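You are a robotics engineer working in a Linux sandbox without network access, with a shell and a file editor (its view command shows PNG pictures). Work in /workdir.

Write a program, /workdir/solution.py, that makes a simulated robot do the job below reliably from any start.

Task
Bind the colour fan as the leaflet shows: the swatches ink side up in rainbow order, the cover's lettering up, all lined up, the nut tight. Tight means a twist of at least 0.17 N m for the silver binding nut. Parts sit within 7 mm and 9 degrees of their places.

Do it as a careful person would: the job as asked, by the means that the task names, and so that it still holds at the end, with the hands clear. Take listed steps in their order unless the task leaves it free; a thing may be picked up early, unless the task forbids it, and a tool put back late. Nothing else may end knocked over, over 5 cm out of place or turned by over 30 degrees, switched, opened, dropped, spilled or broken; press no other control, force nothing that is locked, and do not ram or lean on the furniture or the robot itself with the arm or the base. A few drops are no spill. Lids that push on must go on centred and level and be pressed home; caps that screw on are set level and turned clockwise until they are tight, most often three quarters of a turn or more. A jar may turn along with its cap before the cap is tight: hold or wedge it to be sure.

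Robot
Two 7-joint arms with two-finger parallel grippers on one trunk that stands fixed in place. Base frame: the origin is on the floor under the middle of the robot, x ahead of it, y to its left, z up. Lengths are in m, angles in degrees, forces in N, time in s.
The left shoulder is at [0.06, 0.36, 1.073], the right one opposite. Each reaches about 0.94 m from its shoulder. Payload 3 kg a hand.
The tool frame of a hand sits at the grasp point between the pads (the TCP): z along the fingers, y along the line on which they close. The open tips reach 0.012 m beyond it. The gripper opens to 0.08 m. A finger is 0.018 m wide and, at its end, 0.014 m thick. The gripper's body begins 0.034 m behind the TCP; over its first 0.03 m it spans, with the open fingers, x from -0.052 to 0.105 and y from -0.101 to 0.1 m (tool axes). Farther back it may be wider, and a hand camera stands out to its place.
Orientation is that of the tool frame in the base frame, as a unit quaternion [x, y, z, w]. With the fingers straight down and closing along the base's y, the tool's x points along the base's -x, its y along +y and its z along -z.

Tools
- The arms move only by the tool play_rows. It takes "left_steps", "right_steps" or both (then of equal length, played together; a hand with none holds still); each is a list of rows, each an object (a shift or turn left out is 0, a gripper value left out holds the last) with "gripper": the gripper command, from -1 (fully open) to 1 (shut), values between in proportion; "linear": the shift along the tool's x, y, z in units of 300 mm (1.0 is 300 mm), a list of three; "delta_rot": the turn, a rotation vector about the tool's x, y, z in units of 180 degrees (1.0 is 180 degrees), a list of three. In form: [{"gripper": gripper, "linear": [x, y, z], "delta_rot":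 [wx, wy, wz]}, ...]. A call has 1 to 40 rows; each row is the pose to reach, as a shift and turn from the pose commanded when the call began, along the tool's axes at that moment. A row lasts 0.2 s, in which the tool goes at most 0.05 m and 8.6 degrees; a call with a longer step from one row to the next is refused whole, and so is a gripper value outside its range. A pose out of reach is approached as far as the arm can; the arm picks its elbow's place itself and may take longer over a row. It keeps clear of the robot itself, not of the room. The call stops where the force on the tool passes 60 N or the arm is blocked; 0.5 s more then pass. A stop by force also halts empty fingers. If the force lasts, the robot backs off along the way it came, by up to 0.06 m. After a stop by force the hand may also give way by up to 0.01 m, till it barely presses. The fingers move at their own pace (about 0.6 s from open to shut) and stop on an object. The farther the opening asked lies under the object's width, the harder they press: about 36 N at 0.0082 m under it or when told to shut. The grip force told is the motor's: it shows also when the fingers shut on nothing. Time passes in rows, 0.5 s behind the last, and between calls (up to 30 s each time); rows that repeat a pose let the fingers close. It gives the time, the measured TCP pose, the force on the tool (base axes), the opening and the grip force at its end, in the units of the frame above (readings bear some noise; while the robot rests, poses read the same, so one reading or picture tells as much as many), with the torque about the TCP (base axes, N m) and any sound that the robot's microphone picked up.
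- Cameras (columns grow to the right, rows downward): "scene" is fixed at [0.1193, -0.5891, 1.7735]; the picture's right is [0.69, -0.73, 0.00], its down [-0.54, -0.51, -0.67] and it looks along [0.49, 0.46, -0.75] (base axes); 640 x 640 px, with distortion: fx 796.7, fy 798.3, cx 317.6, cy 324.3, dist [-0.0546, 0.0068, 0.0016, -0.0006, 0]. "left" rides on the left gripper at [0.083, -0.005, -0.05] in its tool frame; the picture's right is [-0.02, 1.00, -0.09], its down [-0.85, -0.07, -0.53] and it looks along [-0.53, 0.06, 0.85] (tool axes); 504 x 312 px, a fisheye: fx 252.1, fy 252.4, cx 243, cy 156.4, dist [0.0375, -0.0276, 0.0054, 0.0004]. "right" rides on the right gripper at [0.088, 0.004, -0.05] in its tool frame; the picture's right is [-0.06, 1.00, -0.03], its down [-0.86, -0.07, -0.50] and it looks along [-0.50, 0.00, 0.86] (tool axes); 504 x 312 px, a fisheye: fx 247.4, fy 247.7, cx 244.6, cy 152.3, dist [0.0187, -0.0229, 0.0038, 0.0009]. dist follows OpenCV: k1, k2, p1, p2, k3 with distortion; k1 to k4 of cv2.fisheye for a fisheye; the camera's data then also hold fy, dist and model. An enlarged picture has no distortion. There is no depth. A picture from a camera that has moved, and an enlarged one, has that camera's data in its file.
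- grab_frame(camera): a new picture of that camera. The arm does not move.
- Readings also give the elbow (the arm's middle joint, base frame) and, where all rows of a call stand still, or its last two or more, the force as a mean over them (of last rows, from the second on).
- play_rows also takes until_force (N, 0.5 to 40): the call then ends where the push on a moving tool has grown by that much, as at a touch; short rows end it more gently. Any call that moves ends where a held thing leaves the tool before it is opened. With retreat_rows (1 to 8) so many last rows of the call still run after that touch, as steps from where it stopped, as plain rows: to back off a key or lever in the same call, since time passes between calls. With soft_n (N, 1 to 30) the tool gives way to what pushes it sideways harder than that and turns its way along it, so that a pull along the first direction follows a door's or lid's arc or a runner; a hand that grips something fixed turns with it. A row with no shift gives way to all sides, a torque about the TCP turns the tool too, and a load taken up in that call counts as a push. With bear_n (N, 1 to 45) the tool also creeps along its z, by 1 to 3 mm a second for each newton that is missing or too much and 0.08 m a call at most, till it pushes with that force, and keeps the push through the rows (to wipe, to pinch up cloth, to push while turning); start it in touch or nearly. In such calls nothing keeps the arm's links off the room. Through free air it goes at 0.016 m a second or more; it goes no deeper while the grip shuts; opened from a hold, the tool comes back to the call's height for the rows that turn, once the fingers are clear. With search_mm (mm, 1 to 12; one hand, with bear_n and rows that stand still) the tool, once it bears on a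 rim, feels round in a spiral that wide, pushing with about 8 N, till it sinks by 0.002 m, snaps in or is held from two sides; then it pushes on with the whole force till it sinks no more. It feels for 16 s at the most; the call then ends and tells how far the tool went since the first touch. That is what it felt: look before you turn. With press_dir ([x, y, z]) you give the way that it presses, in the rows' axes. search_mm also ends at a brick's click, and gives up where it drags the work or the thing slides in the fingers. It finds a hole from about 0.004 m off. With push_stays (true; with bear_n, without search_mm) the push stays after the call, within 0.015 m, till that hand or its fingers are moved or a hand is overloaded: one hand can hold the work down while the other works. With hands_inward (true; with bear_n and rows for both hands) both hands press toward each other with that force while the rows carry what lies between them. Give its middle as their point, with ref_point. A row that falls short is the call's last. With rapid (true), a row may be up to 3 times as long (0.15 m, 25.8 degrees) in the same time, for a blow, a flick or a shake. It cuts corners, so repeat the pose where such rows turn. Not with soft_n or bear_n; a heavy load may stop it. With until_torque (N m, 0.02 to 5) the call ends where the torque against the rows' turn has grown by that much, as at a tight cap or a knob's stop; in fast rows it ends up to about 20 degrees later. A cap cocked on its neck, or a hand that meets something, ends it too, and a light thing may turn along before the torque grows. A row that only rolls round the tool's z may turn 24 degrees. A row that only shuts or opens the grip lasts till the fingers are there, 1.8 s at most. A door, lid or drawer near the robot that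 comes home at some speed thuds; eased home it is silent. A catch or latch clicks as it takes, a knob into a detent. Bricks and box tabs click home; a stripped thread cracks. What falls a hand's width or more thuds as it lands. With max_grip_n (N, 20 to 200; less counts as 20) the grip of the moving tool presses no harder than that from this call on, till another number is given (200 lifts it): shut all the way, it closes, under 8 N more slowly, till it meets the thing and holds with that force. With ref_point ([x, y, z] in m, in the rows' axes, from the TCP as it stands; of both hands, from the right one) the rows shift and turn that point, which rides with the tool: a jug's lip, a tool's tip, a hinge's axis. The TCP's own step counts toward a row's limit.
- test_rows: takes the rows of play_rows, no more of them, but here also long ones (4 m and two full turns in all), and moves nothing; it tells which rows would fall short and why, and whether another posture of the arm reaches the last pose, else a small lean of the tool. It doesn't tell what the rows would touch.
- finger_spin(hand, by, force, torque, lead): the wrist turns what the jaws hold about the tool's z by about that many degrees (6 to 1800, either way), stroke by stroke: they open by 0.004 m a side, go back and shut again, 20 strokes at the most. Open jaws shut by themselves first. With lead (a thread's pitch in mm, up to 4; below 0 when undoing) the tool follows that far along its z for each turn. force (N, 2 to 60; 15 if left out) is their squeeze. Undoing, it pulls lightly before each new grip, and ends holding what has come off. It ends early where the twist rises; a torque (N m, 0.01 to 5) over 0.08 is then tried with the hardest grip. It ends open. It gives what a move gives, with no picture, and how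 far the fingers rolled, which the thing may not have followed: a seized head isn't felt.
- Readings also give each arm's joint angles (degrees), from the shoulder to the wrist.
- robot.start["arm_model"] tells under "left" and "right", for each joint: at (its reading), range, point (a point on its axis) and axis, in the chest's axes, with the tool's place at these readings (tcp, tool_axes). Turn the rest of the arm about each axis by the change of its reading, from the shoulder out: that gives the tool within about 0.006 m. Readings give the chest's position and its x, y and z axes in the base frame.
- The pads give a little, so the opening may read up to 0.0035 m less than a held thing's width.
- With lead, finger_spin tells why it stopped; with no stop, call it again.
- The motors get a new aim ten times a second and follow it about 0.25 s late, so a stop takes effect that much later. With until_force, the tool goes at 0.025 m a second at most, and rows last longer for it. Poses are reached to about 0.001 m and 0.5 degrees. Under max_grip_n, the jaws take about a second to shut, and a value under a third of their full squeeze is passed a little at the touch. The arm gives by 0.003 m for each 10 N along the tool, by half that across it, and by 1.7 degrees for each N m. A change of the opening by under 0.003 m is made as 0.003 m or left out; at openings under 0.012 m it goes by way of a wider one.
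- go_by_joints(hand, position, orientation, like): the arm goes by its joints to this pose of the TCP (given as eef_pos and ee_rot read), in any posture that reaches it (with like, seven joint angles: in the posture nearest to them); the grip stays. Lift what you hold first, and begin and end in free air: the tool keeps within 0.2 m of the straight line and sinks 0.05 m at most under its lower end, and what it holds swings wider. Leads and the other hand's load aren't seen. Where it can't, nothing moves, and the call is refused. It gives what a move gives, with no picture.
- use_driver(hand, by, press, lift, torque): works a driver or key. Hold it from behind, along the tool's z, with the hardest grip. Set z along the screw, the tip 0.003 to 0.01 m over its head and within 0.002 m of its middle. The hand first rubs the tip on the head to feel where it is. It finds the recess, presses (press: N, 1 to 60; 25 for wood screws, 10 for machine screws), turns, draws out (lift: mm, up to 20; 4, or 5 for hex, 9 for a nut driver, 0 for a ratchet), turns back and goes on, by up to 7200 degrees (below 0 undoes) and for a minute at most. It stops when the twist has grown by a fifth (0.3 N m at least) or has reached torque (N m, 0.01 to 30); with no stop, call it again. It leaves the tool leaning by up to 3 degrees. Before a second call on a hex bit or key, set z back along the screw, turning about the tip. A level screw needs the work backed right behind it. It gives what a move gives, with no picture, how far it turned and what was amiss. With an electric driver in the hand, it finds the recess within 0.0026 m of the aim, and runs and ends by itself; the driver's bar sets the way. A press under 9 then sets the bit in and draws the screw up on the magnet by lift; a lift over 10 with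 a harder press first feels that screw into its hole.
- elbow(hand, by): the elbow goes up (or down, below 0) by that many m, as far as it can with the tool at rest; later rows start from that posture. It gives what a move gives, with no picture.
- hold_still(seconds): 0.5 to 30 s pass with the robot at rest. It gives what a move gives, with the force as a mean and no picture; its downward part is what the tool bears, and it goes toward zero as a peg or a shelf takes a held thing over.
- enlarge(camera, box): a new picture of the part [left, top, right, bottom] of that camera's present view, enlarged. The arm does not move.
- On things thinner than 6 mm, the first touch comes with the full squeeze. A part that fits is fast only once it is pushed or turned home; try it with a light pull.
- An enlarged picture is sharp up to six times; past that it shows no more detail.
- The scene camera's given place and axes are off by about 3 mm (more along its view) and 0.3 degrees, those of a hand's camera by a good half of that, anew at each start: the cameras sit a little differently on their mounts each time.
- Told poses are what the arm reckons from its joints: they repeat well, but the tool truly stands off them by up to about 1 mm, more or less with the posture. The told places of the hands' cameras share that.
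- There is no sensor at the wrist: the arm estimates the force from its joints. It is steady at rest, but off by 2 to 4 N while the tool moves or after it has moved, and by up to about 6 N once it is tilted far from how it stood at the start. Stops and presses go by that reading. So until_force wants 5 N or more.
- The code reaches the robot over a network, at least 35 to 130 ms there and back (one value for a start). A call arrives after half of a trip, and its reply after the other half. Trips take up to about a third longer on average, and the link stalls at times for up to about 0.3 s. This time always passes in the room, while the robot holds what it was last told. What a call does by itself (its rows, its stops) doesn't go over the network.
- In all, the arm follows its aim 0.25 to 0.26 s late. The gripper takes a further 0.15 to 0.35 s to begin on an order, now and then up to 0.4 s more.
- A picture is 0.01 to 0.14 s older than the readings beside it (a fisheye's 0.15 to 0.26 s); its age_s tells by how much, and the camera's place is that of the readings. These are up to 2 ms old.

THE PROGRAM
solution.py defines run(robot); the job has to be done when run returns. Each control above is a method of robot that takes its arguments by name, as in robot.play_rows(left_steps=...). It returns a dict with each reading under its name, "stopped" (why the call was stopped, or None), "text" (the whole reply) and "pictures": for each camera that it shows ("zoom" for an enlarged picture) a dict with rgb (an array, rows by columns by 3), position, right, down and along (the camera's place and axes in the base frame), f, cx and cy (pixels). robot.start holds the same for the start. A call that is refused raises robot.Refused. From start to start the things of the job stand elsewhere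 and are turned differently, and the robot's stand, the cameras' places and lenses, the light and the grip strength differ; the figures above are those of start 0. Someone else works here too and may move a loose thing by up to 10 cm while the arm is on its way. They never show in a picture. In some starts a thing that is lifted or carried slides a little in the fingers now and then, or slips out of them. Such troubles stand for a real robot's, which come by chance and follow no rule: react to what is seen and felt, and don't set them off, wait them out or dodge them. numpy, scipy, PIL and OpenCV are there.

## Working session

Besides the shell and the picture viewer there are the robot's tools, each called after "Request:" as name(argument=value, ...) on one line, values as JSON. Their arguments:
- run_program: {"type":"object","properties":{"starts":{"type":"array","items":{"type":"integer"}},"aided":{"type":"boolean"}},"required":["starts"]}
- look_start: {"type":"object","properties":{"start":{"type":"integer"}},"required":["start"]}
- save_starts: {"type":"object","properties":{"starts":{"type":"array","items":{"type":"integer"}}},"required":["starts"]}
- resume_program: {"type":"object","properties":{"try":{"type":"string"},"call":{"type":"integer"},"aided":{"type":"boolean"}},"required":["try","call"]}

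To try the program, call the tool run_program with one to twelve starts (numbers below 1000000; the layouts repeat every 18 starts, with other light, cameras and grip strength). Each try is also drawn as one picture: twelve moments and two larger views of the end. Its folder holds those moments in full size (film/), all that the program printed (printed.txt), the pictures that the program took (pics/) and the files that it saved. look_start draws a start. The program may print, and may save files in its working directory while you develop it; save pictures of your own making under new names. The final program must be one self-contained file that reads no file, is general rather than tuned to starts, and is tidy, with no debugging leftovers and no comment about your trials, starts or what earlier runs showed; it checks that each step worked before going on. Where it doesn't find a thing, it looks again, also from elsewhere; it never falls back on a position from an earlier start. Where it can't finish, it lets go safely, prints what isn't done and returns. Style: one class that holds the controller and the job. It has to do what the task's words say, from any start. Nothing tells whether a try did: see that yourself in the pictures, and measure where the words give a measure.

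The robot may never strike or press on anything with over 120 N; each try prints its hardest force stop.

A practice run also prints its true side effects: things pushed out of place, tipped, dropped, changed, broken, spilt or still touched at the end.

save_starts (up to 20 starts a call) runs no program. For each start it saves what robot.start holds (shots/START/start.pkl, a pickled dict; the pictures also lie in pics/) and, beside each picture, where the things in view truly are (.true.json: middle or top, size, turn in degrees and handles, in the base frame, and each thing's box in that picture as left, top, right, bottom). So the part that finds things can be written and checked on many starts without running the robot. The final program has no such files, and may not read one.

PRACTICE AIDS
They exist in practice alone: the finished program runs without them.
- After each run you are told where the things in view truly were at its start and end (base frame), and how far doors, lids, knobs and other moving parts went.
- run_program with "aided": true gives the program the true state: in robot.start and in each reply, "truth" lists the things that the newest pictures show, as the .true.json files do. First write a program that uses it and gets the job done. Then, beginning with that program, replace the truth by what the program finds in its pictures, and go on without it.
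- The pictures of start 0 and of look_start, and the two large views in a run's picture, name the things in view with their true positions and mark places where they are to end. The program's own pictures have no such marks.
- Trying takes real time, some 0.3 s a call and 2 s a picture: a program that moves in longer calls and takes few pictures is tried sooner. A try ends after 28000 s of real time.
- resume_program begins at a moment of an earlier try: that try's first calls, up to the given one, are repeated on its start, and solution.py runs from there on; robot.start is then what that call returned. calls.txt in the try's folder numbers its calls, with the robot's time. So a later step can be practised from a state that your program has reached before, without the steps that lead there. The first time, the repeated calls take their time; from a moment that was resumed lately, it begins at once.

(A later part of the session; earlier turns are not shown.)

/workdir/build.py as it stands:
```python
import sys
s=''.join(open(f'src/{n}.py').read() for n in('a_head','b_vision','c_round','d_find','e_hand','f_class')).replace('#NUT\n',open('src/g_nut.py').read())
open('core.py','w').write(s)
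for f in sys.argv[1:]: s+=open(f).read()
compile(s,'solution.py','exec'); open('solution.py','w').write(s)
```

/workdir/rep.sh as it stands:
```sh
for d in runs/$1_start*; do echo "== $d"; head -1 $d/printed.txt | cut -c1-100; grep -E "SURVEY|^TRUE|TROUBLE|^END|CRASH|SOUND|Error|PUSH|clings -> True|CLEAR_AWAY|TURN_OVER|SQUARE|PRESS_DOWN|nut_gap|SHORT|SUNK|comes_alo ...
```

Request:
run_program(starts=[207,208,209,210,211,212,213,214,215,216,217,220], aided=false)

```text
start 207: the program ran to its end; ended at 774 s after 564 calls; force stops 0; side effects: none; picture: runs/070_start207/film.png
truly, at the start (base frame, m): fan back cover middle [0.684, 0.27, 0.772], turned -75.0 degrees; purple swatch middle [0.828, 0.167, 0.764], turned 2.0 degrees; blue swatch middle [0.825, 0.312, 0.764], turned 1.0 degrees; teal swatch middle [0.829, 0.105, 0.764], turned 1.0 degrees; green swatch middle [0.778, -0.246, 0.764], turned -1.0 degrees; yellow swatch middle [0.813, 0.224, 0.764], turned -5.0 degrees; orange swatch middle [0.788, -0.385, 0.759], turned 0.0 degrees; red swatch middle [0.803, -0.296, 0.764], turned -3.0 degrees; fan front cover middle [0.785, -0.177, 0.763], turned 1.0 degrees; silver binding nut middle [0.724, 0.059, 0.758], turned -61.0 degrees
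truly, at the end (base frame, m): fan back cover middle [0.64, 0.08, 0.772], turned 69.0 degrees; purple swatch middle [0.64, 0.08, 0.76], turned 69.0 degrees; blue swatch middle [0.64, 0.079, 0.763], turned 69.0 degrees; teal swatch middle [0.64, 0.079, 0.766], turned 69.0 degrees; green swatch middle [0.64, 0.079, 0.769], turned 69.0 degrees; yellow swatch middle [0.64, 0.079, 0.772], turned 69.0 degrees; orange swatch middle [0.64, 0.08, 0.775], turned 69.0 degrees; red swatch middle [0.64, 0.079, 0.778], turned 69.0 degrees; fan front cover middle [0.641, 0.079, 0.782], turned 68.0 degrees; silver binding nut middle [0.623, 0.037, 0.793], turned -104.0 degrees

start 208: the program ran to its end; ended at 821 s after 545 calls; force stops 0; side effects: none; picture: runs/070_start208/film.png
truly, at the start (base frame, m): fan back cover middle [0.748, 0.009, 0.767], turned -31.0 degrees; purple swatch middle [0.803, 0.201, 0.76], turned 156.0 degrees; blue swatch middle [0.767, -0.162, 0.76], turned 163.0 degrees; teal swatch middle [0.881, 0.413, 0.76], turned 171.0 degrees; green swatch middle [0.855, 0.349, 0.76], turned 157.0 degrees; yellow swatch middle [0.767, -0.23, 0.76], turned 170.0 degrees; orange swatch middle [0.754, -0.378, 0.76], turned -11.0 degrees; red swatch middle [0.763, -0.306, 0.76], turned 180.0 degrees; fan front cover middle [0.832, 0.273, 0.761], turned 170.0 degrees; silver binding nut middle [0.772, 0.129, 0.754], turned -36.0 degrees; drying rack middle [0.77, -0.272, 0.752], turned -94.0 degrees; drying rack middle [0.846, 0.309, 0.752], turned -108.0 degrees
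truly, at the end (base frame, m): fan back cover middle [0.679, 0.007, 0.767], turned 73.0 degrees; purple swatch middle [0.679, 0.006, 0.755], turned 73.0 degrees; blue swatch middle [0.679, 0.007, 0.758], turned 73.0 degrees; teal swatch middle [0.679, 0.007, 0.761], turned 73.0 degrees; green swatch middle [0.679, 0.007, 0.764], turned 73.0 degrees; yellow swatch middle [0.679, 0.007, 0.767], turned 74.0 degrees; orange swatch middle [0.679, 0.006, 0.77], turned 74.0 degrees; red swatch middle [0.68, 0.007, 0.773], turned 73.0 degrees; fan front cover middle [0.68, 0.006, 0.777], turned 73.0 degrees; silver binding nut middle [0.666, -0.037, 0.788], turned -180.0 degrees

start 209: the program ran to its end; ended at 1077 s after 736 calls; force stops 0; side effects: none; picture: runs/070_start209/film.png
truly, at the start (base frame, m): fan back cover middle [0.626, 0.059, 0.771], turned -93.0 degrees; purple swatch middle [0.732, -0.076, 0.761], turned 4.0 degrees; blue swatch middle [0.811, 0.377, 0.759], turned -19.0 degrees; teal swatch middle [0.746, 0.182, 0.761], turned -19.0 degrees; green swatch middle [0.738, -0.144, 0.76], turned 4.0 degrees; yellow swatch middle [0.79, 0.312, 0.763], turned -18.0 degrees; orange swatch middle [0.743, -0.213, 0.759], turned 4.0 degrees; red swatch middle [0.768, 0.247, 0.763], turned -18.0 degrees; fan front cover middle [0.727, -0.005, 0.76], turned 5.0 degrees; silver binding nut middle [0.821, 0.098, 0.757], turned 133.0 degrees; drying rack middle [0.769, 0.296, 0.754], turned -77.0 degrees; drying rack middle [0.791, -0.139, 0.754], turned -80.0 degrees
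truly, at the end (base frame, m): fan back cover middle [0.658, 0.089, 0.771], turned 77.0 degrees; purple swatch middle [0.657, 0.088, 0.758], turned 77.0 degrees; blue swatch middle [0.657, 0.088, 0.761], turned 77.0 degrees; teal swatch middle [0.658, 0.088, 0.765], turned 77.0 degrees; green swatch middle [0.657, 0.088, 0.768], turned 77.0 degrees; yellow swatch middle [0.658, 0.088, 0.771], turned 77.0 degrees; orange swatch middle [0.658, 0.088, 0.774], turned 77.0 degrees; red swatch middle [0.658, 0.089, 0.777], turned 77.0 degrees; fan front cover middle [0.659, 0.088, 0.781], turned 76.0 degrees; silver binding nut middle [0.647, 0.043, 0.793], turned 63.0 degrees

start 210: the program ran to its end; ended at 697 s after 484 calls; force stops 0; side effects: none; picture: runs/070_start210/film.png
truly, at the start (base frame, m): fan back cover middle [0.633, -0.168, 0.759], turned 50.0 degrees; purple swatch middle [0.78, -0.211, 0.754], turned 15.0 degrees; blue swatch middle [0.655, 0.196, 0.754], turned -1.0 degrees; teal swatch middle [0.662, 0.269, 0.754], turned -176.0 degrees; green swatch middle [0.665, 0.343, 0.754], turned 1.0 degrees; yellow swatch middle [0.777, -0.275, 0.754], turned 7.0 degrees; orange swatch middle [0.769, -0.132, 0.754], turned 7.0 degrees; red swatch middle [0.774, -0.062, 0.754], turned 0.0 degrees; fan front cover middle [0.648, 0.126, 0.754], turned 10.0 degrees; silver binding nut middle [0.711, 0.061, 0.746], turned -147.0 degrees; drying rack middle [0.778, -0.17, 0.745], turned -87.0 degrees; drying rack middle [0.659, 0.233, 0.745], turned -97.0 degrees; colour fan leaflet middle [0.961, 0.046, 0.875], turned -90.0 degrees
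truly, at the end (base frame, m): fan back cover middle [0.604, -0.125, 0.758], turned -74.0 degrees; purple swatch middle [0.604, -0.125, 0.747], turned -73.0 degrees; blue swatch middle [0.604, -0.125, 0.75], turned -73.0 degrees; teal swatch middle [0.604, -0.125, 0.753], turned -73.0 degrees; green swatch middle [0.604, -0.126, 0.755], turned -73.0 degrees; yellow swatch middle [0.604, -0.126, 0.758], turned -73.0 degrees; orange swatch middle [0.604, -0.125, 0.761], turned -73.0 degrees; red swatch middle [0.604, -0.125, 0.764], turned -73.0 degrees; fan front cover middle [0.604, -0.125, 0.767], turned -73.0 degrees; silver binding nut middle [0.592, -0.085, 0.778], turned 141.0 degrees

start 211: the program ran to its end; ended at 836 s after 590 calls; force stops 0; side effects: none; picture: runs/070_start211/film.png
truly, at the start (base frame, m): fan back cover middle [0.755, 0.019, 0.757], turned 41.0 degrees; purple swatch middle [0.778, 0.286, 0.751], turned -15.0 degrees; blue swatch middle [0.803, 0.439, 0.751], turned 173.0 degrees; teal swatch middle [0.773, -0.186, 0.751], turned 145.0 degrees; green swatch middle [0.806, -0.118, 0.751], turned 135.0 degrees; yellow swatch middle [0.736, -0.246, 0.751], turned 142.0 degrees; orange swatch middle [0.701, -0.322, 0.751], turned 171.0 degrees; red swatch middle [0.768, 0.208, 0.751], turned -172.0 degrees; fan front cover middle [0.789, 0.358, 0.752], turned 146.0 degrees; silver binding nut middle [0.672, 0.211, 0.744], turned -13.0 degrees; drying rack middle [0.757, -0.22, 0.743], turned -118.0 degrees; drying rack middle [0.791, 0.322, 0.743], turned -99.0 degrees
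truly, at the end (base frame, m): fan back cover middle [0.685, 0.006, 0.757], turned 67.0 degrees; purple swatch middle [0.685, 0.006, 0.746], turned 67.0 degrees; blue swatch middle [0.685, 0.006, 0.748], turned 67.0 degrees; teal swatch middle [0.685, 0.006, 0.751], turned 67.0 degrees; green swatch middle [0.685, 0.006, 0.754], turned 67.0 degrees; yellow swatch middle [0.685, 0.006, 0.757], turned 67.0 degrees; orange swatch middle [0.685, 0.006, 0.759], turned 67.0 degrees; red swatch middle [0.685, 0.006, 0.762], turned 67.0 degrees; fan front cover middle [0.685, 0.006, 0.765], turned 67.0 degrees; silver binding nut middle [0.669, -0.032, 0.776], turned 50.0 degrees

start 212: the program ran to its end; ended at 775 s after 568 calls; force stops 0; side effects: none; picture: runs/070_start212/film.png
truly, at the start (base frame, m): fan back cover middle [0.729, 0.197, 0.754], turned -160.0 degrees; purple swatch middle [0.81, -0.093, 0.746], turned 5.0 degrees; blue swatch middle [0.73, 0.537, 0.732], turned 13.0 degrees; teal swatch middle [0.771, 0.318, 0.746], turned 18.0 degrees; green swatch middle [0.816, -0.164, 0.742], turned 4.0 degrees; yellow swatch middle [0.746, 0.467, 0.741], turned 13.0 degrees; orange swatch middle [0.821, -0.236, 0.732], turned 5.0 degrees; red swatch middle [0.761, 0.397, 0.746], turned 13.0 degrees; fan front cover middle [0.804, -0.022, 0.747], turned 5.0 degrees; silver binding nut middle [0.617, 0.393, 0.74], turned 94.0 degrees; drying rack middle [0.83, -0.089, 0.738], turned -41.0 degrees; drying rack middle [0.811, 0.443, 0.738], turned -106.0 degrees
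truly, at the end (base frame, m): fan back cover middle [0.663, 0.036, 0.754], turned 73.0 degrees; purple swatch middle [0.663, 0.036, 0.741], turned 73.0 degrees; blue swatch middle [0.664, 0.035, 0.744], turned 73.0 degrees; teal swatch middle [0.664, 0.035, 0.747], turned 73.0 degrees; green swatch middle [0.663, 0.036, 0.75], turned 73.0 degrees; yellow swatch middle [0.663, 0.036, 0.754], turned 73.0 degrees; orange swatch middle [0.663, 0.036, 0.757], turned 73.0 degrees; red swatch middle [0.664, 0.035, 0.76], turned 72.0 degrees; fan front cover middle [0.665, 0.035, 0.763], turned 72.0 degrees; silver binding nut middle [0.65, -0.008, 0.774], turned -87.0 degrees

start 213: the program ran to its end; ended at 886 s after 611 calls; force stops 0; side effects: none; picture: runs/070_start213/film.png
truly, at the start (base frame, m): fan back cover middle [0.682, 0.282, 0.765], turned -84.0 degrees; purple swatch middle [0.791, -0.034, 0.756], turned -3.0 degrees; blue swatch middle [0.82, 0.395, 0.756], turned 7.0 degrees; teal swatch middle [0.84, 0.198, 0.75], turned 18.0 degrees; green swatch middle [0.788, -0.104, 0.756], turned -3.0 degrees; yellow swatch middle [0.823, 0.314, 0.756], turned 6.0 degrees; orange swatch middle [0.784, -0.173, 0.756], turned -3.0 degrees; red swatch middle [0.837, 0.257, 0.753], turned 6.0 degrees; fan front cover middle [0.794, 0.035, 0.756], turned -3.0 degrees; silver binding nut middle [0.874, 0.102, 0.751], turned -68.0 degrees; drying rack middle [0.845, 0.337, 0.748], turned -55.0 degrees
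truly, at the end (base frame, m): fan back cover middle [0.693, 0.148, 0.765], turned -82.0 degrees; purple swatch middle [0.693, 0.148, 0.752], turned -82.0 degrees; blue swatch middle [0.693, 0.148, 0.755], turned -82.0 degrees; teal swatch middle [0.693, 0.147, 0.759], turned -82.0 degrees; green swatch middle [0.693, 0.148, 0.762], turned -82.0 degrees; yellow swatch middle [0.693, 0.148, 0.765], turned -82.0 degrees; orange swatch middle [0.693, 0.148, 0.768], turned -82.0 degrees; red swatch middle [0.693, 0.148, 0.771], turned -82.0 degrees; fan front cover middle [0.692, 0.148, 0.775], turned -82.0 degrees; silver binding nut middle [0.687, 0.194, 0.787], turned -109.0 degrees

start 214: the program ran to its end; ended at 812 s after 598 calls; force stops 0; side effects: none; picture: runs/070_start214/film.png
truly, at the start (base frame, m): fan back cover middle [0.77, -0.087, 0.767], turned 62.0 degrees; purple swatch middle [0.766, 0.201, 0.759], turned 13.0 degrees; blue swatch middle [0.76, 0.272, 0.754], turned 11.0 degrees; teal swatch middle [0.805, 0.064, 0.757], turned 11.0 degrees; green swatch middle [0.78, 0.114, 0.759], turned 12.0 degrees; yellow swatch middle [0.713, -0.315, 0.759], turned 32.0 degrees; orange swatch middle [0.782, -0.437, 0.759], turned 25.0 degrees; red swatch middle [0.767, -0.361, 0.759], turned 14.0 degrees; fan front cover middle [0.691, -0.242, 0.746], turned 27.0 degrees; silver binding nut middle [0.615, -0.063, 0.754], turned -150.0 degrees; drying rack middle [0.773, -0.386, 0.751], turned -61.0 degrees; drying rack middle [0.788, 0.145, 0.751], turned -43.0 degrees
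truly, at the end (base frame, m): fan back cover middle [0.68, -0.006, 0.767], turned -74.0 degrees; purple swatch middle [0.68, -0.006, 0.755], turned -74.0 degrees; blue swatch middle [0.68, -0.007, 0.758], turned -74.0 degrees; teal swatch middle [0.681, -0.007, 0.761], turned -74.0 degrees; green swatch middle [0.681, -0.007, 0.764], turned -74.0 degrees; yellow swatch middle [0.681, -0.007, 0.767], turned -74.0 degrees; orange swatch middle [0.68, -0.007, 0.77], turned -74.0 degrees; red swatch middle [0.68, -0.007, 0.773], turned -74.0 degrees; fan front cover middle [0.679, -0.007, 0.777], turned -75.0 degrees; silver binding nut middle [0.668, 0.037, 0.788], turned 32.0 degrees; drying rack middle [0.773, -0.386, 0.751], turned -61.0 degrees

start 215: the program ran to its end; ended at 885 s after 586 calls; force stops 0; side effects: none; picture: runs/070_start215/film.png
truly, at the start (base frame, m): fan back cover middle [0.732, -0.067, 0.767], turned -99.0 degrees; purple swatch middle [0.836, -0.27, 0.762], turned 10.0 degrees; blue swatch middle [0.829, -0.411, 0.762], turned -171.0 degrees; teal swatch middle [0.829, 0.143, 0.762], turned -166.0 degrees; green swatch middle [0.822, 0.217, 0.762], turned -178.0 degrees; yellow swatch middle [0.834, -0.344, 0.762], turned -170.0 degrees; orange swatch middle [0.821, 0.287, 0.762], turned 20.0 degrees; red swatch middle [0.848, -0.19, 0.762], turned 2.0 degrees; fan front cover middle [0.839, 0.063, 0.763], turned -173.0 degrees; silver binding nut middle [0.674, -0.292, 0.754], turned -125.0 degrees; drying rack middle [0.841, -0.303, 0.754], turned -92.0 degrees; drying rack middle [0.834, 0.179, 0.754], turned -85.0 degrees
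truly, at the end (base frame, m): fan back cover middle [0.696, 0.0, 0.767], turned -78.0 degrees; purple swatch middle [0.696, -0.001, 0.756], turned -79.0 degrees; blue swatch middle [0.696, 0.0, 0.758], turned -79.0 degrees; teal swatch middle [0.696, 0.0, 0.761], turned -79.0 degrees; green swatch middle [0.696, -0.001, 0.764], turned -79.0 degrees; yellow swatch middle [0.696, 0.0, 0.767], turned -79.0 degrees; orange swatch middle [0.696, 0.0, 0.769], turned -79.0 degrees; red swatch middle [0.697, 0.0, 0.772], turned -78.0 degrees; fan front cover middle [0.696, -0.001, 0.775], turned -79.0 degrees; silver binding nut middle [0.688, 0.04, 0.785], turned -7.0 degrees

start 216: the program ran to its end; ended at 764 s after 558 calls; force stops 0; side effects: none; picture: runs/070_start216/film.png
truly, at the start (base frame, m): fan back cover middle [0.602, -0.249, 0.761], turned 33.0 degrees; purple swatch middle [0.76, -0.17, 0.753], turned -4.0 degrees; blue swatch middle [0.731, -0.387, 0.753], turned 177.0 degrees; teal swatch middle [0.747, -0.247, 0.753], turned 177.0 degrees; green swatch middle [0.751, 0.374, 0.753], turned -164.0 degrees; yellow swatch middle [0.74, 0.298, 0.753], turned -3.0 degrees; orange swatch middle [0.734, 0.154, 0.753], turned -11.0 degrees; red swatch middle [0.737, -0.312, 0.753], turned 170.0 degrees; fan front cover middle [0.739, 0.225, 0.753], turned -1.0 degrees; silver binding nut middle [0.721, 0.056, 0.747], turned -83.0 degrees; drying rack middle [0.747, 0.262, 0.744], turned -94.0 degrees; drying rack middle [0.749, -0.28, 0.744], turned -96.0 degrees
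truly, at the end (base frame, m): fan back cover middle [0.585, -0.148, 0.761], turned -71.0 degrees; purple swatch middle [0.585, -0.149, 0.748], turned -71.0 degrees; blue swatch middle [0.585, -0.149, 0.751], turned -71.0 degrees; teal swatch middle [0.585, -0.149, 0.754], turned -71.0 degrees; green swatch middle [0.584, -0.148, 0.757], turned -71.0 degrees; yellow swatch middle [0.585, -0.149, 0.761], turned -71.0 degrees; orange swatch middle [0.585, -0.149, 0.764], turned -71.0 degrees; red swatch middle [0.584, -0.148, 0.767], turned -71.0 degrees; fan front cover middle [0.584, -0.148, 0.77], turned -71.0 degrees; silver binding nut middle [0.57, -0.105, 0.781], turned 59.0 degrees

start 217: the program ran to its end; ended at 696 s after 542 calls; force stops 0; side effects: none; picture: runs/070_start217/film.png
truly, at the start (base frame, m): fan back cover middle [0.598, -0.114, 0.754], turned -64.0 degrees; purple swatch middle [0.715, -0.125, 0.746], turned -21.0 degrees; blue swatch middle [0.596, 0.393, 0.746], turned 19.0 degrees; teal swatch middle [0.663, 0.2, 0.733], turned 17.0 degrees; green swatch middle [0.731, -0.189, 0.746], turned -1.0 degrees; yellow swatch middle [0.618, 0.33, 0.746], turned 19.0 degrees; orange swatch middle [0.729, -0.256, 0.746], turned -1.0 degrees; red swatch middle [0.641, 0.267, 0.746], turned 20.0 degrees; fan front cover middle [0.732, -0.041, 0.747], turned -13.0 degrees; silver binding nut middle [0.611, -0.322, 0.74], turned -1.0 degrees; drying rack middle [0.716, -0.137, 0.738], turned -103.0 degrees; drying rack middle [0.602, 0.349, 0.738], turned -89.0 degrees
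truly, at the end (base frame, m): fan back cover middle [0.568, -0.015, 0.754], turned -64.0 degrees; purple swatch middle [0.568, -0.016, 0.742], turned -64.0 degrees; blue swatch middle [0.568, -0.016, 0.745], turned -64.0 degrees; teal swatch middle [0.568, -0.016, 0.748], turned -64.0 degrees; green swatch middle [0.568, -0.016, 0.751], turned -64.0 degrees; yellow swatch middle [0.568, -0.016, 0.754], turned -64.0 degrees; orange swatch middle [0.568, -0.016, 0.756], turned -64.0 degrees; red swatch middle [0.568, -0.016, 0.759], turned -64.0 degrees; fan front cover middle [0.568, -0.016, 0.763], turned -65.0 degrees; silver binding nut middle [0.549, 0.024, 0.774], turned -65.0 degrees; drying rack middle [0.601, 0.353, 0.738], turned -89.0 degrees

start 220: the program ran to its end; ended at 820 s after 595 calls; force stops 0; side effects: none; picture: runs/070_start220/film.png
truly, at the start (base frame, m): fan back cover middle [0.625, 0.208, 0.766], turned -126.0 degrees; purple swatch middle [0.787, -0.162, 0.759], turned -21.0 degrees; blue swatch middle [0.821, 0.35, 0.756], turned -14.0 degrees; teal swatch middle [0.772, 0.16, 0.744], turned -14.0 degrees; green swatch middle [0.788, -0.221, 0.759], turned -11.0 degrees; yellow swatch middle [0.805, 0.287, 0.759], turned -14.0 degrees; orange swatch middle [0.775, -0.286, 0.753], turned -8.0 degrees; red swatch middle [0.789, 0.224, 0.759], turned -14.0 degrees; fan front cover middle [0.813, -0.094, 0.759], turned -11.0 degrees; silver binding nut middle [0.698, 0.08, 0.752], turned -172.0 degrees; drying rack middle [0.775, 0.319, 0.75], turned -92.0 degrees; drying rack middle [0.782, -0.146, 0.75], turned -98.0 degrees
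truly, at the end (base frame, m): fan back cover middle [0.593, 0.129, 0.766], turned 67.0 degrees; purple swatch middle [0.594, 0.13, 0.753], turned 67.0 degrees; blue swatch middle [0.594, 0.13, 0.756], turned 67.0 degrees; teal swatch middle [0.594, 0.13, 0.759], turned 67.0 degrees; green swatch middle [0.594, 0.13, 0.762], turned 67.0 degrees; yellow swatch middle [0.594, 0.13, 0.765], turned 67.0 degrees; orange swatch middle [0.594, 0.13, 0.769], turned 67.0 degrees; red swatch middle [0.594, 0.13, 0.772], turned 67.0 degrees; fan front cover middle [0.594, 0.129, 0.775], turned 67.0 degrees; silver binding nut middle [0.576, 0.087, 0.787], turned 115.0 degrees
```

```bash
cd /workdir && python3 build.py && wc -l solution.py && awk 'length>120' solution.py | head && grep -n -i -E "open\(|pickle|imwrite|truth|debug|start [0-9]|trial|np\.save|np\.load" solution.py | head -20; grep -n "print(" solution.py; bash rep.sh 070 14 | head -150
```

```text
1929 solution.py
1921:                print(f"Stopped because {trouble}. Not done: {', '.join(step[0] for step in steps[index:])}.")
== runs/070_start207
SURVEY 0.7496 1.0385  []|SAVED 344 red 1.049|SUNK [4.1]|nut_gap -> 0.0004 v116 |END 773.6 1979 31 front cover| putdowns 4 sights 9
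== runs/070_start208
SURVEY 0.7442 1.0201  []|clings -> True v82 |SAVED 313 red 1.032|TROUBLE take the nut is not where it was # 353 v 96|SUNK [2.7]|nut_gap -> 5.125e-05 v111 |END 820.6 2179 28 front cover| putdowns 2 sights 9
== runs/070_start209
SURVEY 0.747 1.0752  []|TROUBLE take the green is not where it was # 182 v 49|SAVED 324 red 1.084|PUSH <front cover[726.5 -5.0 762.9] h-175.0 t32.2 sup=0.975> <[-0.0 36.5 -4.6] h90.0 t32.2 cos=3.27 right way[|CLEAR_AWAY <front cover[724.9 5.3 759.6] h-173.7 t21.7 sup=0.913> nut|CLEAR_AWAY <front cover[724.9 8.1 760.6] h-174.2 t21.4 sup=0.985> red|PUSH <front cover[724.6 8.4 761.0] h-174.4 t21.8 sup=1> <[-0.0 37.1 -1.8] h90.6 t21.8 cos=3.27 right way[-3.8 |PUSH <front cover[718.8 46.9 759.0] h-168.8 t20.5 sup=0.984> <[80.0 1.4 3.8] h11.5 t35.8 cos=8.49 left way[23.|PUSH <front cover[718.2 47.7 760.2] h-169.3 t20.2 sup=0.977> <[80.1 1.3 3.5] h10.7 t34.6 cos=7.82 left way[23.|PUSH <front cover[718.1 47.5 760.3] h-169.3 t20.2 sup=0.985> <[80.1 1.3 3.4] h-175.2 t24.2 cos=8.44 left way[2|PUSH <front cover[717.9 47.7 760.3] h-169.4 t20.1 sup=0.985> <[80.1 1.3 3.4] h10.6 t34.5 cos=9.8 left way[23.6|TROUBLE fetch no good hold on the front cover was found # 461 v 110|PUSH <front cover[718.1 47.8 760.1] h-169.2 t20.2 sup=0.985> <[80.1 1.3 3.5] h-175.1 t24.3 cos=10.6 left way[2|TROUBLE take the fingers did not get beside the front cover # 479 v 113| putdowns 5 sights 11
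== runs/070_start210
SURVEY 0.7373 0.9504  []|SAVED 287 red 0.956|SUNK [4.2]|nut_gap -> -0.0008 v104 |END 697.1 2109 27 front cover| putdowns 1 sights 9
== runs/070_start211
SURVEY 0.7362 0.9253  []|SAVED 270 red 0.941|TROUBLE thread the front cover slipped out of the fingers # 284 v 77|TROUBLE take the front cover slipped out of the fingers # 297 v 80|TROUBLE take the front cover slipped out of the fingers # 311 v 83|TROUBLE take the front cover slipped out of the fingers # 325 v 86|SUNK [2.7]|nut_gap -> 0.0002 v113 |END 835.7 2415 30 front cover| putdowns 1 sights 9
== runs/070_start212
SURVEY 0.7312 1.0279  []|SAVED 286 red 1.039|SUNK [2.5]|nut_gap -> 2.375e-05 v106 |END 775.2 1824 27 front cover| putdowns 2 sights 9
== runs/070_start213
SURVEY 0.7411 1.0406  []|clings -> True v52 |clings -> True v65 |clings -> True v88 |clings -> True v89 |SAVED 342 red 1.071|SUNK [5.2]|nut_gap -> 0.0006 v128 |END 886.1 2042 50 front cover| putdowns 4 sights 9
== runs/070_start214
SURVEY 0.7453 1.0271  []|SAVED 301 red 1.041|TROUBLE thread the front cover has slid in the fingers # 348 v 96|SUNK [3.2]|nut_gap -> -0.0004 v120 |END 811.5 2145 34 front cover| putdowns 3 sights 11
== runs/070_start215
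SURVEY 0.7456 0.9145  []|TROUBLE take the fingers did not get beside the teal # 116 v 29|TROUBLE take the fingers did not get beside the teal # 126 v 31|TROUBLE take the fingers did not get beside the teal # 136 v 33|PUSH <teal[793.4 387.9 748.4] h-15.6 t0.0 sup=1 mis=0.0002> <[0.0 0.0 13.0] h15.6 t0.0 cos=3.85 left way[-24.1|SAVED 367 red 0.921|SUNK [3.7]|nut_gap -> 0.0024 v122 |END 884.9 2035 38 front cover| putdowns 4 sights 9
== runs/070_start216
SURVEY 0.7382 1.0250  []|SAVED 310 red 1.044|SUNK [4.1]|nut_gap -> -0.0007 v108 |END 763.6 1913 26 front cover| putdowns 1 sights 11
== runs/070_start217
SURVEY 0.7323 0.9881  []|TROUBLE thread the yellow slipped out of the fingers # 173 v 48|SAVED 282 red 0.992|SUNK [2.8]|nut_gap -> -0.0004 v104 |END 695.5 2196 27 front cover| putdowns 0 sights 9
== runs/070_start220
SURVEY 0.7423 1.0392  []|clings -> True v22 |PUSH <orange[772.4 -289.2 755.0] h171.8 t25.0 sup=1> <[0.0 -36.3 -2.7] h90.3 t25.0 cos=3.69 right way[-4.8 -34|SAVED 355 red 1.049|TROUBLE take the nut is not where it was # 426 v 111|SUNK [4.2]|nut_gap -> 0.0001 v126 |END 820.2 1779 32 front cover| putdowns 3 sights 11
```

Request:
run_program(starts=[221,222,223,224,225,226,227,228,229,230,231,232])

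```text
start 221: the program ran to its end; ended at 713 s after 515 calls; force stops 0; side effects: none; picture: runs/071_start221/film.png
truly, at the start (base frame, m): fan back cover middle [0.602, -0.078, 0.757], turned -84.0 degrees; purple swatch middle [0.698, 0.205, 0.75], turned -3.0 degrees; blue swatch middle [0.628, -0.308, 0.75], turned -3.0 degrees; teal swatch middle [0.7, 0.132, 0.75], turned 5.0 degrees; green swatch middle [0.696, 0.275, 0.75], turned -5.0 degrees; yellow swatch middle [0.634, -0.238, 0.75], turned -9.0 degrees; orange swatch middle [0.625, -0.379, 0.75], turned 13.0 degrees; red swatch middle [0.703, 0.07, 0.75], turned 10.0 degrees; fan front cover middle [0.625, -0.45, 0.75], turned 5.0 degrees; silver binding nut middle [0.812, -0.331, 0.743], turned 121.0 degrees; drying rack middle [0.704, 0.172, 0.741], turned -88.0 degrees; drying rack middle [0.635, -0.345, 0.741], turned -93.0 degrees; colour fan leaflet middle [0.948, 0.01, 0.869], turned -92.0 degrees
truly, at the end (base frame, m): fan back cover middle [0.568, -0.104, 0.757], turned -79.0 degrees; purple swatch middle [0.568, -0.104, 0.744], turned -78.0 degrees; blue swatch middle [0.568, -0.105, 0.748], turned -78.0 degrees; teal swatch middle [0.568, -0.105, 0.751], turned -78.0 degrees; green swatch middle [0.568, -0.105, 0.754], turned -78.0 degrees; yellow swatch middle [0.568, -0.105, 0.757], turned -78.0 degrees; orange swatch middle [0.569, -0.105, 0.759], turned -79.0 degrees; red swatch middle [0.568, -0.105, 0.762], turned -79.0 degrees; fan front cover middle [0.568, -0.104, 0.766], turned -79.0 degrees; silver binding nut middle [0.56, -0.061, 0.777], turned 101.0 degrees; drying rack middle [0.635, -0.345, 0.741], turned -93.0 degrees

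start 222: the program ran to its end; ended at 792 s after 549 calls; force stops 0; side effects: none; picture: runs/071_start222/film.png
truly, at the start (base frame, m): fan back cover middle [0.72, -0.151, 0.758], turned -36.0 degrees; purple swatch middle [0.679, -0.307, 0.752], turned -22.0 degrees; blue swatch middle [0.774, 0.216, 0.747], turned 12.0 degrees; teal swatch middle [0.826, 0.031, 0.752], turned 18.0 degrees; green swatch middle [0.655, -0.367, 0.752], turned -22.0 degrees; yellow swatch middle [0.788, 0.152, 0.752], turned 12.0 degrees; orange swatch middle [0.63, -0.428, 0.752], turned -22.0 degrees; red swatch middle [0.802, 0.088, 0.752], turned 12.0 degrees; fan front cover middle [0.705, -0.241, 0.745], turned -22.0 degrees; silver binding nut middle [0.793, -0.339, 0.744], turned -82.0 degrees; drying rack middle [0.661, -0.383, 0.742], turned -112.0 degrees
truly, at the end (base frame, m): fan back cover middle [0.644, -0.076, 0.758], turned -68.0 degrees; purple swatch middle [0.644, -0.076, 0.746], turned -68.0 degrees; blue swatch middle [0.644, -0.077, 0.749], turned -68.0 degrees; teal swatch middle [0.644, -0.077, 0.752], turned -68.0 degrees; green swatch middle [0.644, -0.076, 0.755], turned -68.0 degrees; yellow swatch middle [0.644, -0.076, 0.758], turned -68.0 degrees; orange swatch middle [0.643, -0.076, 0.761], turned -68.0 degrees; red swatch middle [0.643, -0.076, 0.764], turned -68.0 degrees; fan front cover middle [0.643, -0.076, 0.767], turned -68.0 degrees; silver binding nut middle [0.627, -0.035, 0.778], turned -39.0 degrees; drying rack middle [0.661, -0.383, 0.742], turned -112.0 degrees

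start 223: the program ran to its end; ended at 981 s after 613 calls; force stops 0; side effects: none; picture: runs/071_start223/film.png
truly, at the start (base frame, m): fan back cover middle [0.766, 0.079, 0.756], turned 83.0 degrees; purple swatch middle [0.698, -0.171, 0.747], turned 15.0 degrees; blue swatch middle [0.685, 0.293, 0.741], turned -12.0 degrees; teal swatch middle [0.643, 0.098, 0.747], turned -12.0 degrees; green swatch middle [0.715, -0.236, 0.747], turned 15.0 degrees; yellow swatch middle [0.67, 0.228, 0.745], turned -13.0 degrees; orange swatch middle [0.716, -0.289, 0.747], turned 8.0 degrees; red swatch middle [0.657, 0.163, 0.747], turned -12.0 degrees; fan front cover middle [0.671, -0.113, 0.748], turned 13.0 degrees; silver binding nut middle [0.844, -0.067, 0.741], turned -168.0 degrees; drying rack middle [0.635, 0.184, 0.739], turned -70.0 degrees; drying rack middle [0.687, -0.204, 0.739], turned -63.0 degrees
truly, at the end (base frame, m): fan back cover middle [0.587, -0.012, 0.755], turned 69.0 degrees; purple swatch middle [0.587, -0.012, 0.743], turned 69.0 degrees; blue swatch middle [0.587, -0.012, 0.746], turned 70.0 degrees; teal swatch middle [0.587, -0.012, 0.749], turned 70.0 degrees; green swatch middle [0.587, -0.012, 0.752], turned 70.0 degrees; yellow swatch middle [0.588, -0.012, 0.755], turned 70.0 degrees; orange swatch middle [0.588, -0.012, 0.759], turned 69.0 degrees; red swatch middle [0.588, -0.012, 0.762], turned 69.0 degrees; fan front cover middle [0.588, -0.012, 0.765], turned 69.0 degrees; silver binding nut middle [0.57, -0.056, 0.777], turned -86.0 degrees

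start 224: the program ran to its end; ended at 732 s after 491 calls; force stops 0; side effects: none; picture: runs/071_start224/film.png
truly, at the start (base frame, m): fan back cover middle [0.635, 0.196, 0.76], turned -35.0 degrees; purple swatch middle [0.802, 0.298, 0.755], turned 168.0 degrees; blue swatch middle [0.763, 0.153, 0.755], turned 157.0 degrees; teal swatch middle [0.825, 0.369, 0.755], turned 165.0 degrees; green swatch middle [0.83, -0.269, 0.755], turned -168.0 degrees; yellow swatch middle [0.783, -0.042, 0.755], turned -171.0 degrees; orange swatch middle [0.815, -0.196, 0.755], turned 16.0 degrees; red swatch middle [0.779, 0.218, 0.755], turned -11.0 degrees; fan front cover middle [0.803, -0.123, 0.755], turned 172.0 degrees; silver binding nut middle [0.64, -0.315, 0.747], turned 98.0 degrees; drying rack middle [0.797, 0.258, 0.746], turned -106.0 degrees; drying rack middle [0.813, -0.155, 0.746], turned -79.0 degrees
truly, at the end (base frame, m): fan back cover middle [0.632, 0.087, 0.76], turned 68.0 degrees; purple swatch middle [0.632, 0.086, 0.748], turned 68.0 degrees; blue swatch middle [0.632, 0.086, 0.751], turned 68.0 degrees; teal swatch middle [0.632, 0.087, 0.754], turned 68.0 degrees; green swatch middle [0.632, 0.087, 0.757], turned 68.0 degrees; yellow swatch middle [0.632, 0.086, 0.759], turned 68.0 degrees; orange swatch middle [0.632, 0.086, 0.762], turned 68.0 degrees; red swatch middle [0.632, 0.086, 0.765], turned 68.0 degrees; fan front cover middle [0.632, 0.086, 0.768], turned 68.0 degrees; silver binding nut middle [0.616, 0.048, 0.779], turned 45.0 degrees

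start 225: the program ran to its end; ended at 795 s after 527 calls; force stops 0; side effects: none; picture: runs/071_start225/film.png
truly, at the start (base frame, m): fan back cover middle [0.684, 0.27, 0.772], turned -75.0 degrees; purple swatch middle [0.828, 0.167, 0.764], turned 2.0 degrees; blue swatch middle [0.825, 0.312, 0.764], turned 1.0 degrees; teal swatch middle [0.829, 0.105, 0.764], turned 1.0 degrees; green swatch middle [0.778, -0.246, 0.764], turned -1.0 degrees; yellow swatch middle [0.813, 0.224, 0.764], turned -5.0 degrees; orange swatch middle [0.788, -0.385, 0.759], turned 0.0 degrees; red swatch middle [0.803, -0.296, 0.764], turned -3.0 degrees; fan front cover middle [0.785, -0.177, 0.763], turned 1.0 degrees; silver binding nut middle [0.724, 0.059, 0.758], turned -61.0 degrees; drying rack middle [0.835, 0.178, 0.755], turned -100.0 degrees
truly, at the end (base frame, m): fan back cover middle [0.64, 0.08, 0.772], turned 71.0 degrees; purple swatch middle [0.64, 0.08, 0.76], turned 71.0 degrees; blue swatch middle [0.64, 0.08, 0.763], turned 71.0 degrees; teal swatch middle [0.64, 0.08, 0.766], turned 71.0 degrees; green swatch middle [0.64, 0.081, 0.769], turned 71.0 degrees; yellow swatch middle [0.64, 0.08, 0.772], turned 71.0 degrees; orange swatch middle [0.64, 0.079, 0.775], turned 71.0 degrees; red swatch middle [0.641, 0.08, 0.778], turned 70.0 degrees; fan front cover middle [0.641, 0.079, 0.782], turned 70.0 degrees; silver binding nut middle [0.625, 0.036, 0.793], turned -113.0 degrees

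start 226: the program ran to its end; ended at 768 s after 497 calls; force stops 0; side effects: none; picture: runs/071_start226/film.png
truly, at the start (base frame, m): fan back cover middle [0.748, 0.01, 0.767], turned -31.0 degrees; purple swatch middle [0.803, 0.202, 0.76], turned 156.0 degrees; blue swatch middle [0.767, -0.162, 0.76], turned 163.0 degrees; teal swatch middle [0.88, 0.413, 0.76], turned 171.0 degrees; green swatch middle [0.855, 0.35, 0.76], turned 158.0 degrees; yellow swatch middle [0.767, -0.229, 0.76], turned 170.0 degrees; orange swatch middle [0.755, -0.377, 0.76], turned -11.0 degrees; red swatch middle [0.763, -0.306, 0.76], turned 180.0 degrees; fan front cover middle [0.832, 0.273, 0.761], turned 170.0 degrees; silver binding nut middle [0.772, 0.13, 0.754], turned -36.0 degrees; drying rack middle [0.77, -0.271, 0.752], turned -94.0 degrees; drying rack middle [0.845, 0.309, 0.752], turned -108.0 degrees
truly, at the end (base frame, m): fan back cover middle [0.681, 0.006, 0.767], turned 72.0 degrees; purple swatch middle [0.682, 0.006, 0.755], turned 73.0 degrees; blue swatch middle [0.682, 0.006, 0.758], turned 73.0 degrees; teal swatch middle [0.682, 0.006, 0.761], turned 73.0 degrees; green swatch middle [0.682, 0.007, 0.764], turned 73.0 degrees; yellow swatch middle [0.682, 0.007, 0.767], turned 73.0 degrees; orange swatch middle [0.682, 0.007, 0.77], turned 73.0 degrees; red swatch middle [0.682, 0.007, 0.773], turned 72.0 degrees; fan front cover middle [0.682, 0.006, 0.777], turned 72.0 degrees; silver binding nut middle [0.667, -0.037, 0.788], turned -175.0 degrees

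start 227: the program ran to its end; ended at 1030 s after 690 calls; force stops 0; side effects: none; picture: runs/071_start227/film.png
truly, at the start (base frame, m): fan back cover middle [0.625, 0.059, 0.771], turned -93.0 degrees; purple swatch middle [0.732, -0.076, 0.761], turned 4.0 degrees; blue swatch middle [0.811, 0.377, 0.759], turned -19.0 degrees; teal swatch middle [0.746, 0.182, 0.761], turned -19.0 degrees; green swatch middle [0.738, -0.144, 0.76], turned 4.0 degrees; yellow swatch middle [0.79, 0.312, 0.763], turned -18.0 degrees; orange swatch middle [0.743, -0.213, 0.759], turned 4.0 degrees; red swatch middle [0.768, 0.247, 0.763], turned -18.0 degrees; fan front cover middle [0.727, -0.004, 0.76], turned 5.0 degrees; silver binding nut middle [0.821, 0.099, 0.757], turned 134.0 degrees; drying rack middle [0.768, 0.296, 0.754], turned -77.0 degrees; drying rack middle [0.791, -0.139, 0.754], turned -80.0 degrees
truly, at the end (base frame, m): fan back cover middle [0.657, 0.089, 0.771], turned 77.0 degrees; purple swatch middle [0.657, 0.089, 0.758], turned 77.0 degrees; blue swatch middle [0.657, 0.089, 0.761], turned 77.0 degrees; teal swatch middle [0.657, 0.089, 0.765], turned 77.0 degrees; green swatch middle [0.657, 0.089, 0.768], turned 77.0 degrees; yellow swatch middle [0.657, 0.089, 0.771], turned 77.0 degrees; orange swatch middle [0.658, 0.089, 0.774], turned 76.0 degrees; red swatch middle [0.659, 0.088, 0.777], turned 75.0 degrees; fan front cover middle [0.659, 0.088, 0.781], turned 75.0 degrees; silver binding nut middle [0.646, 0.042, 0.793], turned -87.0 degrees

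start 228: the program ran to its end; ended at 708 s after 517 calls; force stops 0; side effects: none; picture: runs/071_start228/film.png
truly, at the start (base frame, m): fan back cover middle [0.633, -0.168, 0.759], turned 50.0 degrees; purple swatch middle [0.78, -0.211, 0.754], turned 15.0 degrees; blue swatch middle [0.655, 0.196, 0.754], turned -1.0 degrees; teal swatch middle [0.662, 0.269, 0.754], turned -176.0 degrees; green swatch middle [0.665, 0.343, 0.754], turned 1.0 degrees; yellow swatch middle [0.777, -0.275, 0.754], turned 7.0 degrees; orange swatch middle [0.769, -0.132, 0.754], turned 7.0 degrees; red swatch middle [0.774, -0.062, 0.754], turned 0.0 degrees; fan front cover middle [0.648, 0.126, 0.754], turned 10.0 degrees; silver binding nut middle [0.711, 0.061, 0.746], turned -147.0 degrees; drying rack middle [0.778, -0.17, 0.745], turned -87.0 degrees; drying rack middle [0.659, 0.233, 0.745], turned -97.0 degrees; colour fan leaflet middle [0.961, 0.046, 0.875], turned -90.0 degrees
truly, at the end (base frame, m): fan back cover middle [0.589, -0.124, 0.758], turned -70.0 degrees; purple swatch middle [0.589, -0.124, 0.747], turned -70.0 degrees; blue swatch middle [0.589, -0.124, 0.75], turned -70.0 degrees; teal swatch middle [0.589, -0.125, 0.753], turned -70.0 degrees; green swatch middle [0.589, -0.125, 0.756], turned -70.0 degrees; yellow swatch middle [0.589, -0.125, 0.758], turned -70.0 degrees; orange swatch middle [0.589, -0.125, 0.761], turned -70.0 degrees; red swatch middle [0.589, -0.125, 0.764], turned -71.0 degrees; fan front cover middle [0.589, -0.125, 0.767], turned -71.0 degrees; silver binding nut middle [0.575, -0.085, 0.778], turned -125.0 degrees

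start 229: the program ran to its end; ended at 908 s after 613 calls; force stops 0; side effects: none; picture: runs/071_start229/film.png
truly, at the start (base frame, m): fan back cover middle [0.755, 0.019, 0.757], turned 41.0 degrees; purple swatch middle [0.778, 0.286, 0.751], turned -15.0 degrees; blue swatch middle [0.803, 0.439, 0.751], turned 173.0 degrees; teal swatch middle [0.773, -0.186, 0.751], turned 145.0 degrees; green swatch middle [0.806, -0.118, 0.751], turned 135.0 degrees; yellow swatch middle [0.736, -0.246, 0.751], turned 142.0 degrees; orange swatch middle [0.701, -0.322, 0.751], turned 171.0 degrees; red swatch middle [0.768, 0.208, 0.751], turned -172.0 degrees; fan front cover middle [0.789, 0.358, 0.752], turned 146.0 degrees; silver binding nut middle [0.672, 0.211, 0.744], turned -13.0 degrees; drying rack middle [0.757, -0.22, 0.743], turned -118.0 degrees; drying rack middle [0.791, 0.322, 0.743], turned -99.0 degrees
truly, at the end (base frame, m): fan back cover middle [0.693, 0.004, 0.757], turned 59.0 degrees; purple swatch middle [0.693, 0.004, 0.746], turned 59.0 degrees; blue swatch middle [0.693, 0.005, 0.748], turned 59.0 degrees; teal swatch middle [0.693, 0.005, 0.751], turned 59.0 degrees; green swatch middle [0.693, 0.005, 0.754], turned 59.0 degrees; yellow swatch middle [0.693, 0.004, 0.757], turned 59.0 degrees; orange swatch middle [0.693, 0.004, 0.759], turned 59.0 degrees; red swatch middle [0.694, 0.004, 0.762], turned 58.0 degrees; fan front cover middle [0.694, 0.004, 0.765], turned 58.0 degrees; silver binding nut middle [0.672, -0.031, 0.776], turned 86.0 degrees

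start 230: the program ran to its end; ended at 902 s after 618 calls; force stops 0; side effects: none; picture: runs/071_start230/film.png
truly, at the start (base frame, m): fan back cover middle [0.729, 0.197, 0.754], turned -160.0 degrees; purple swatch middle [0.81, -0.093, 0.746], turned 5.0 degrees; blue swatch middle [0.73, 0.537, 0.732], turned 13.0 degrees; teal swatch middle [0.771, 0.318, 0.746], turned 18.0 degrees; green swatch middle [0.816, -0.164, 0.742], turned 4.0 degrees; yellow swatch middle [0.746, 0.467, 0.741], turned 13.0 degrees; orange swatch middle [0.821, -0.236, 0.732], turned 5.0 degrees; red swatch middle [0.761, 0.397, 0.746], turned 13.0 degrees; fan front cover middle [0.804, -0.022, 0.747], turned 5.0 degrees; silver binding nut middle [0.617, 0.393, 0.74], turned 94.0 degrees; drying rack middle [0.83, -0.089, 0.738], turned -41.0 degrees; drying rack middle [0.811, 0.443, 0.738], turned -106.0 degrees
truly, at the end (base frame, m): fan back cover middle [0.665, 0.033, 0.754], turned 73.0 degrees; purple swatch middle [0.665, 0.033, 0.741], turned 73.0 degrees; blue swatch middle [0.665, 0.034, 0.744], turned 73.0 degrees; teal swatch middle [0.665, 0.034, 0.747], turned 73.0 degrees; green swatch middle [0.665, 0.034, 0.75], turned 73.0 degrees; yellow swatch middle [0.665, 0.033, 0.753], turned 73.0 degrees; orange swatch middle [0.665, 0.033, 0.757], turned 73.0 degrees; red swatch middle [0.665, 0.033, 0.76], turned 73.0 degrees; fan front cover middle [0.665, 0.033, 0.763], turned 73.0 degrees; silver binding nut middle [0.651, -0.011, 0.774], turned -84.0 degrees

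start 231: the program ran to its end; ended at 840 s after 554 calls; force stops 0; side effects: none; picture: runs/071_start231/film.png
truly, at the start (base frame, m): fan back cover middle [0.682, 0.282, 0.765], turned -84.0 degrees; purple swatch middle [0.791, -0.034, 0.756], turned -3.0 degrees; blue swatch middle [0.82, 0.395, 0.756], turned 7.0 degrees; teal swatch middle [0.84, 0.197, 0.75], turned 18.0 degrees; green swatch middle [0.788, -0.104, 0.756], turned -3.0 degrees; yellow swatch middle [0.824, 0.314, 0.756], turned 6.0 degrees; orange swatch middle [0.784, -0.173, 0.756], turned -3.0 degrees; red swatch middle [0.837, 0.257, 0.753], turned 6.0 degrees; fan front cover middle [0.795, 0.035, 0.756], turned -3.0 degrees; silver binding nut middle [0.874, 0.102, 0.751], turned -68.0 degrees; drying rack middle [0.769, -0.076, 0.748], turned -84.0 degrees; drying rack middle [0.845, 0.336, 0.748], turned -55.0 degrees
truly, at the end (base frame, m): fan back cover middle [0.692, 0.149, 0.765], turned -86.0 degrees; purple swatch middle [0.692, 0.15, 0.752], turned -86.0 degrees; blue swatch middle [0.692, 0.15, 0.755], turned -86.0 degrees; teal swatch middle [0.692, 0.15, 0.758], turned -86.0 degrees; green swatch middle [0.692, 0.149, 0.762], turned -85.0 degrees; yellow swatch middle [0.692, 0.149, 0.765], turned -85.0 degrees; orange swatch middle [0.692, 0.149, 0.768], turned -86.0 degrees; red swatch middle [0.692, 0.15, 0.771], turned -86.0 degrees; fan front cover middle [0.691, 0.15, 0.775], turned -86.0 degrees; silver binding nut middle [0.689, 0.196, 0.787], turned -100.0 degrees

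start 232: the program ran to its end; ended at 744 s after 518 calls; force stops 0; side effects: none; picture: runs/071_start232/film.png
truly, at the start (base frame, m): fan back cover middle [0.77, -0.087, 0.767], turned 62.0 degrees; purple swatch middle [0.766, 0.201, 0.759], turned 13.0 degrees; blue swatch middle [0.76, 0.272, 0.754], turned 12.0 degrees; teal swatch middle [0.805, 0.064, 0.757], turned 11.0 degrees; green swatch middle [0.78, 0.114, 0.759], turned 12.0 degrees; yellow swatch middle [0.713, -0.315, 0.759], turned 32.0 degrees; orange swatch middle [0.782, -0.437, 0.759], turned 25.0 degrees; red swatch middle [0.767, -0.361, 0.759], turned 14.0 degrees; fan front cover middle [0.69, -0.242, 0.746], turned 27.0 degrees; silver binding nut middle [0.615, -0.063, 0.754], turned -150.0 degrees; drying rack middle [0.788, 0.145, 0.751], turned -43.0 degrees; drying rack middle [0.773, -0.386, 0.751], turned -61.0 degrees
truly, at the end (base frame, m): fan back cover middle [0.692, -0.005, 0.767], turned -74.0 degrees; purple swatch middle [0.692, -0.005, 0.755], turned -73.0 degrees; blue swatch middle [0.692, -0.005, 0.758], turned -73.0 degrees; teal swatch middle [0.692, -0.005, 0.761], turned -73.0 degrees; green swatch middle [0.692, -0.005, 0.764], turned -73.0 degrees; yellow swatch middle [0.692, -0.005, 0.767], turned -73.0 degrees; orange swatch middle [0.692, -0.005, 0.77], turned -74.0 degrees; red swatch middle [0.692, -0.005, 0.773], turned -74.0 degrees; fan front cover middle [0.692, -0.005, 0.777], turned -74.0 degrees; silver binding nut middle [0.68, 0.038, 0.788], turned 4.0 degrees; drying rack middle [0.773, -0.386, 0.751], turned -61.0 degrees
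```

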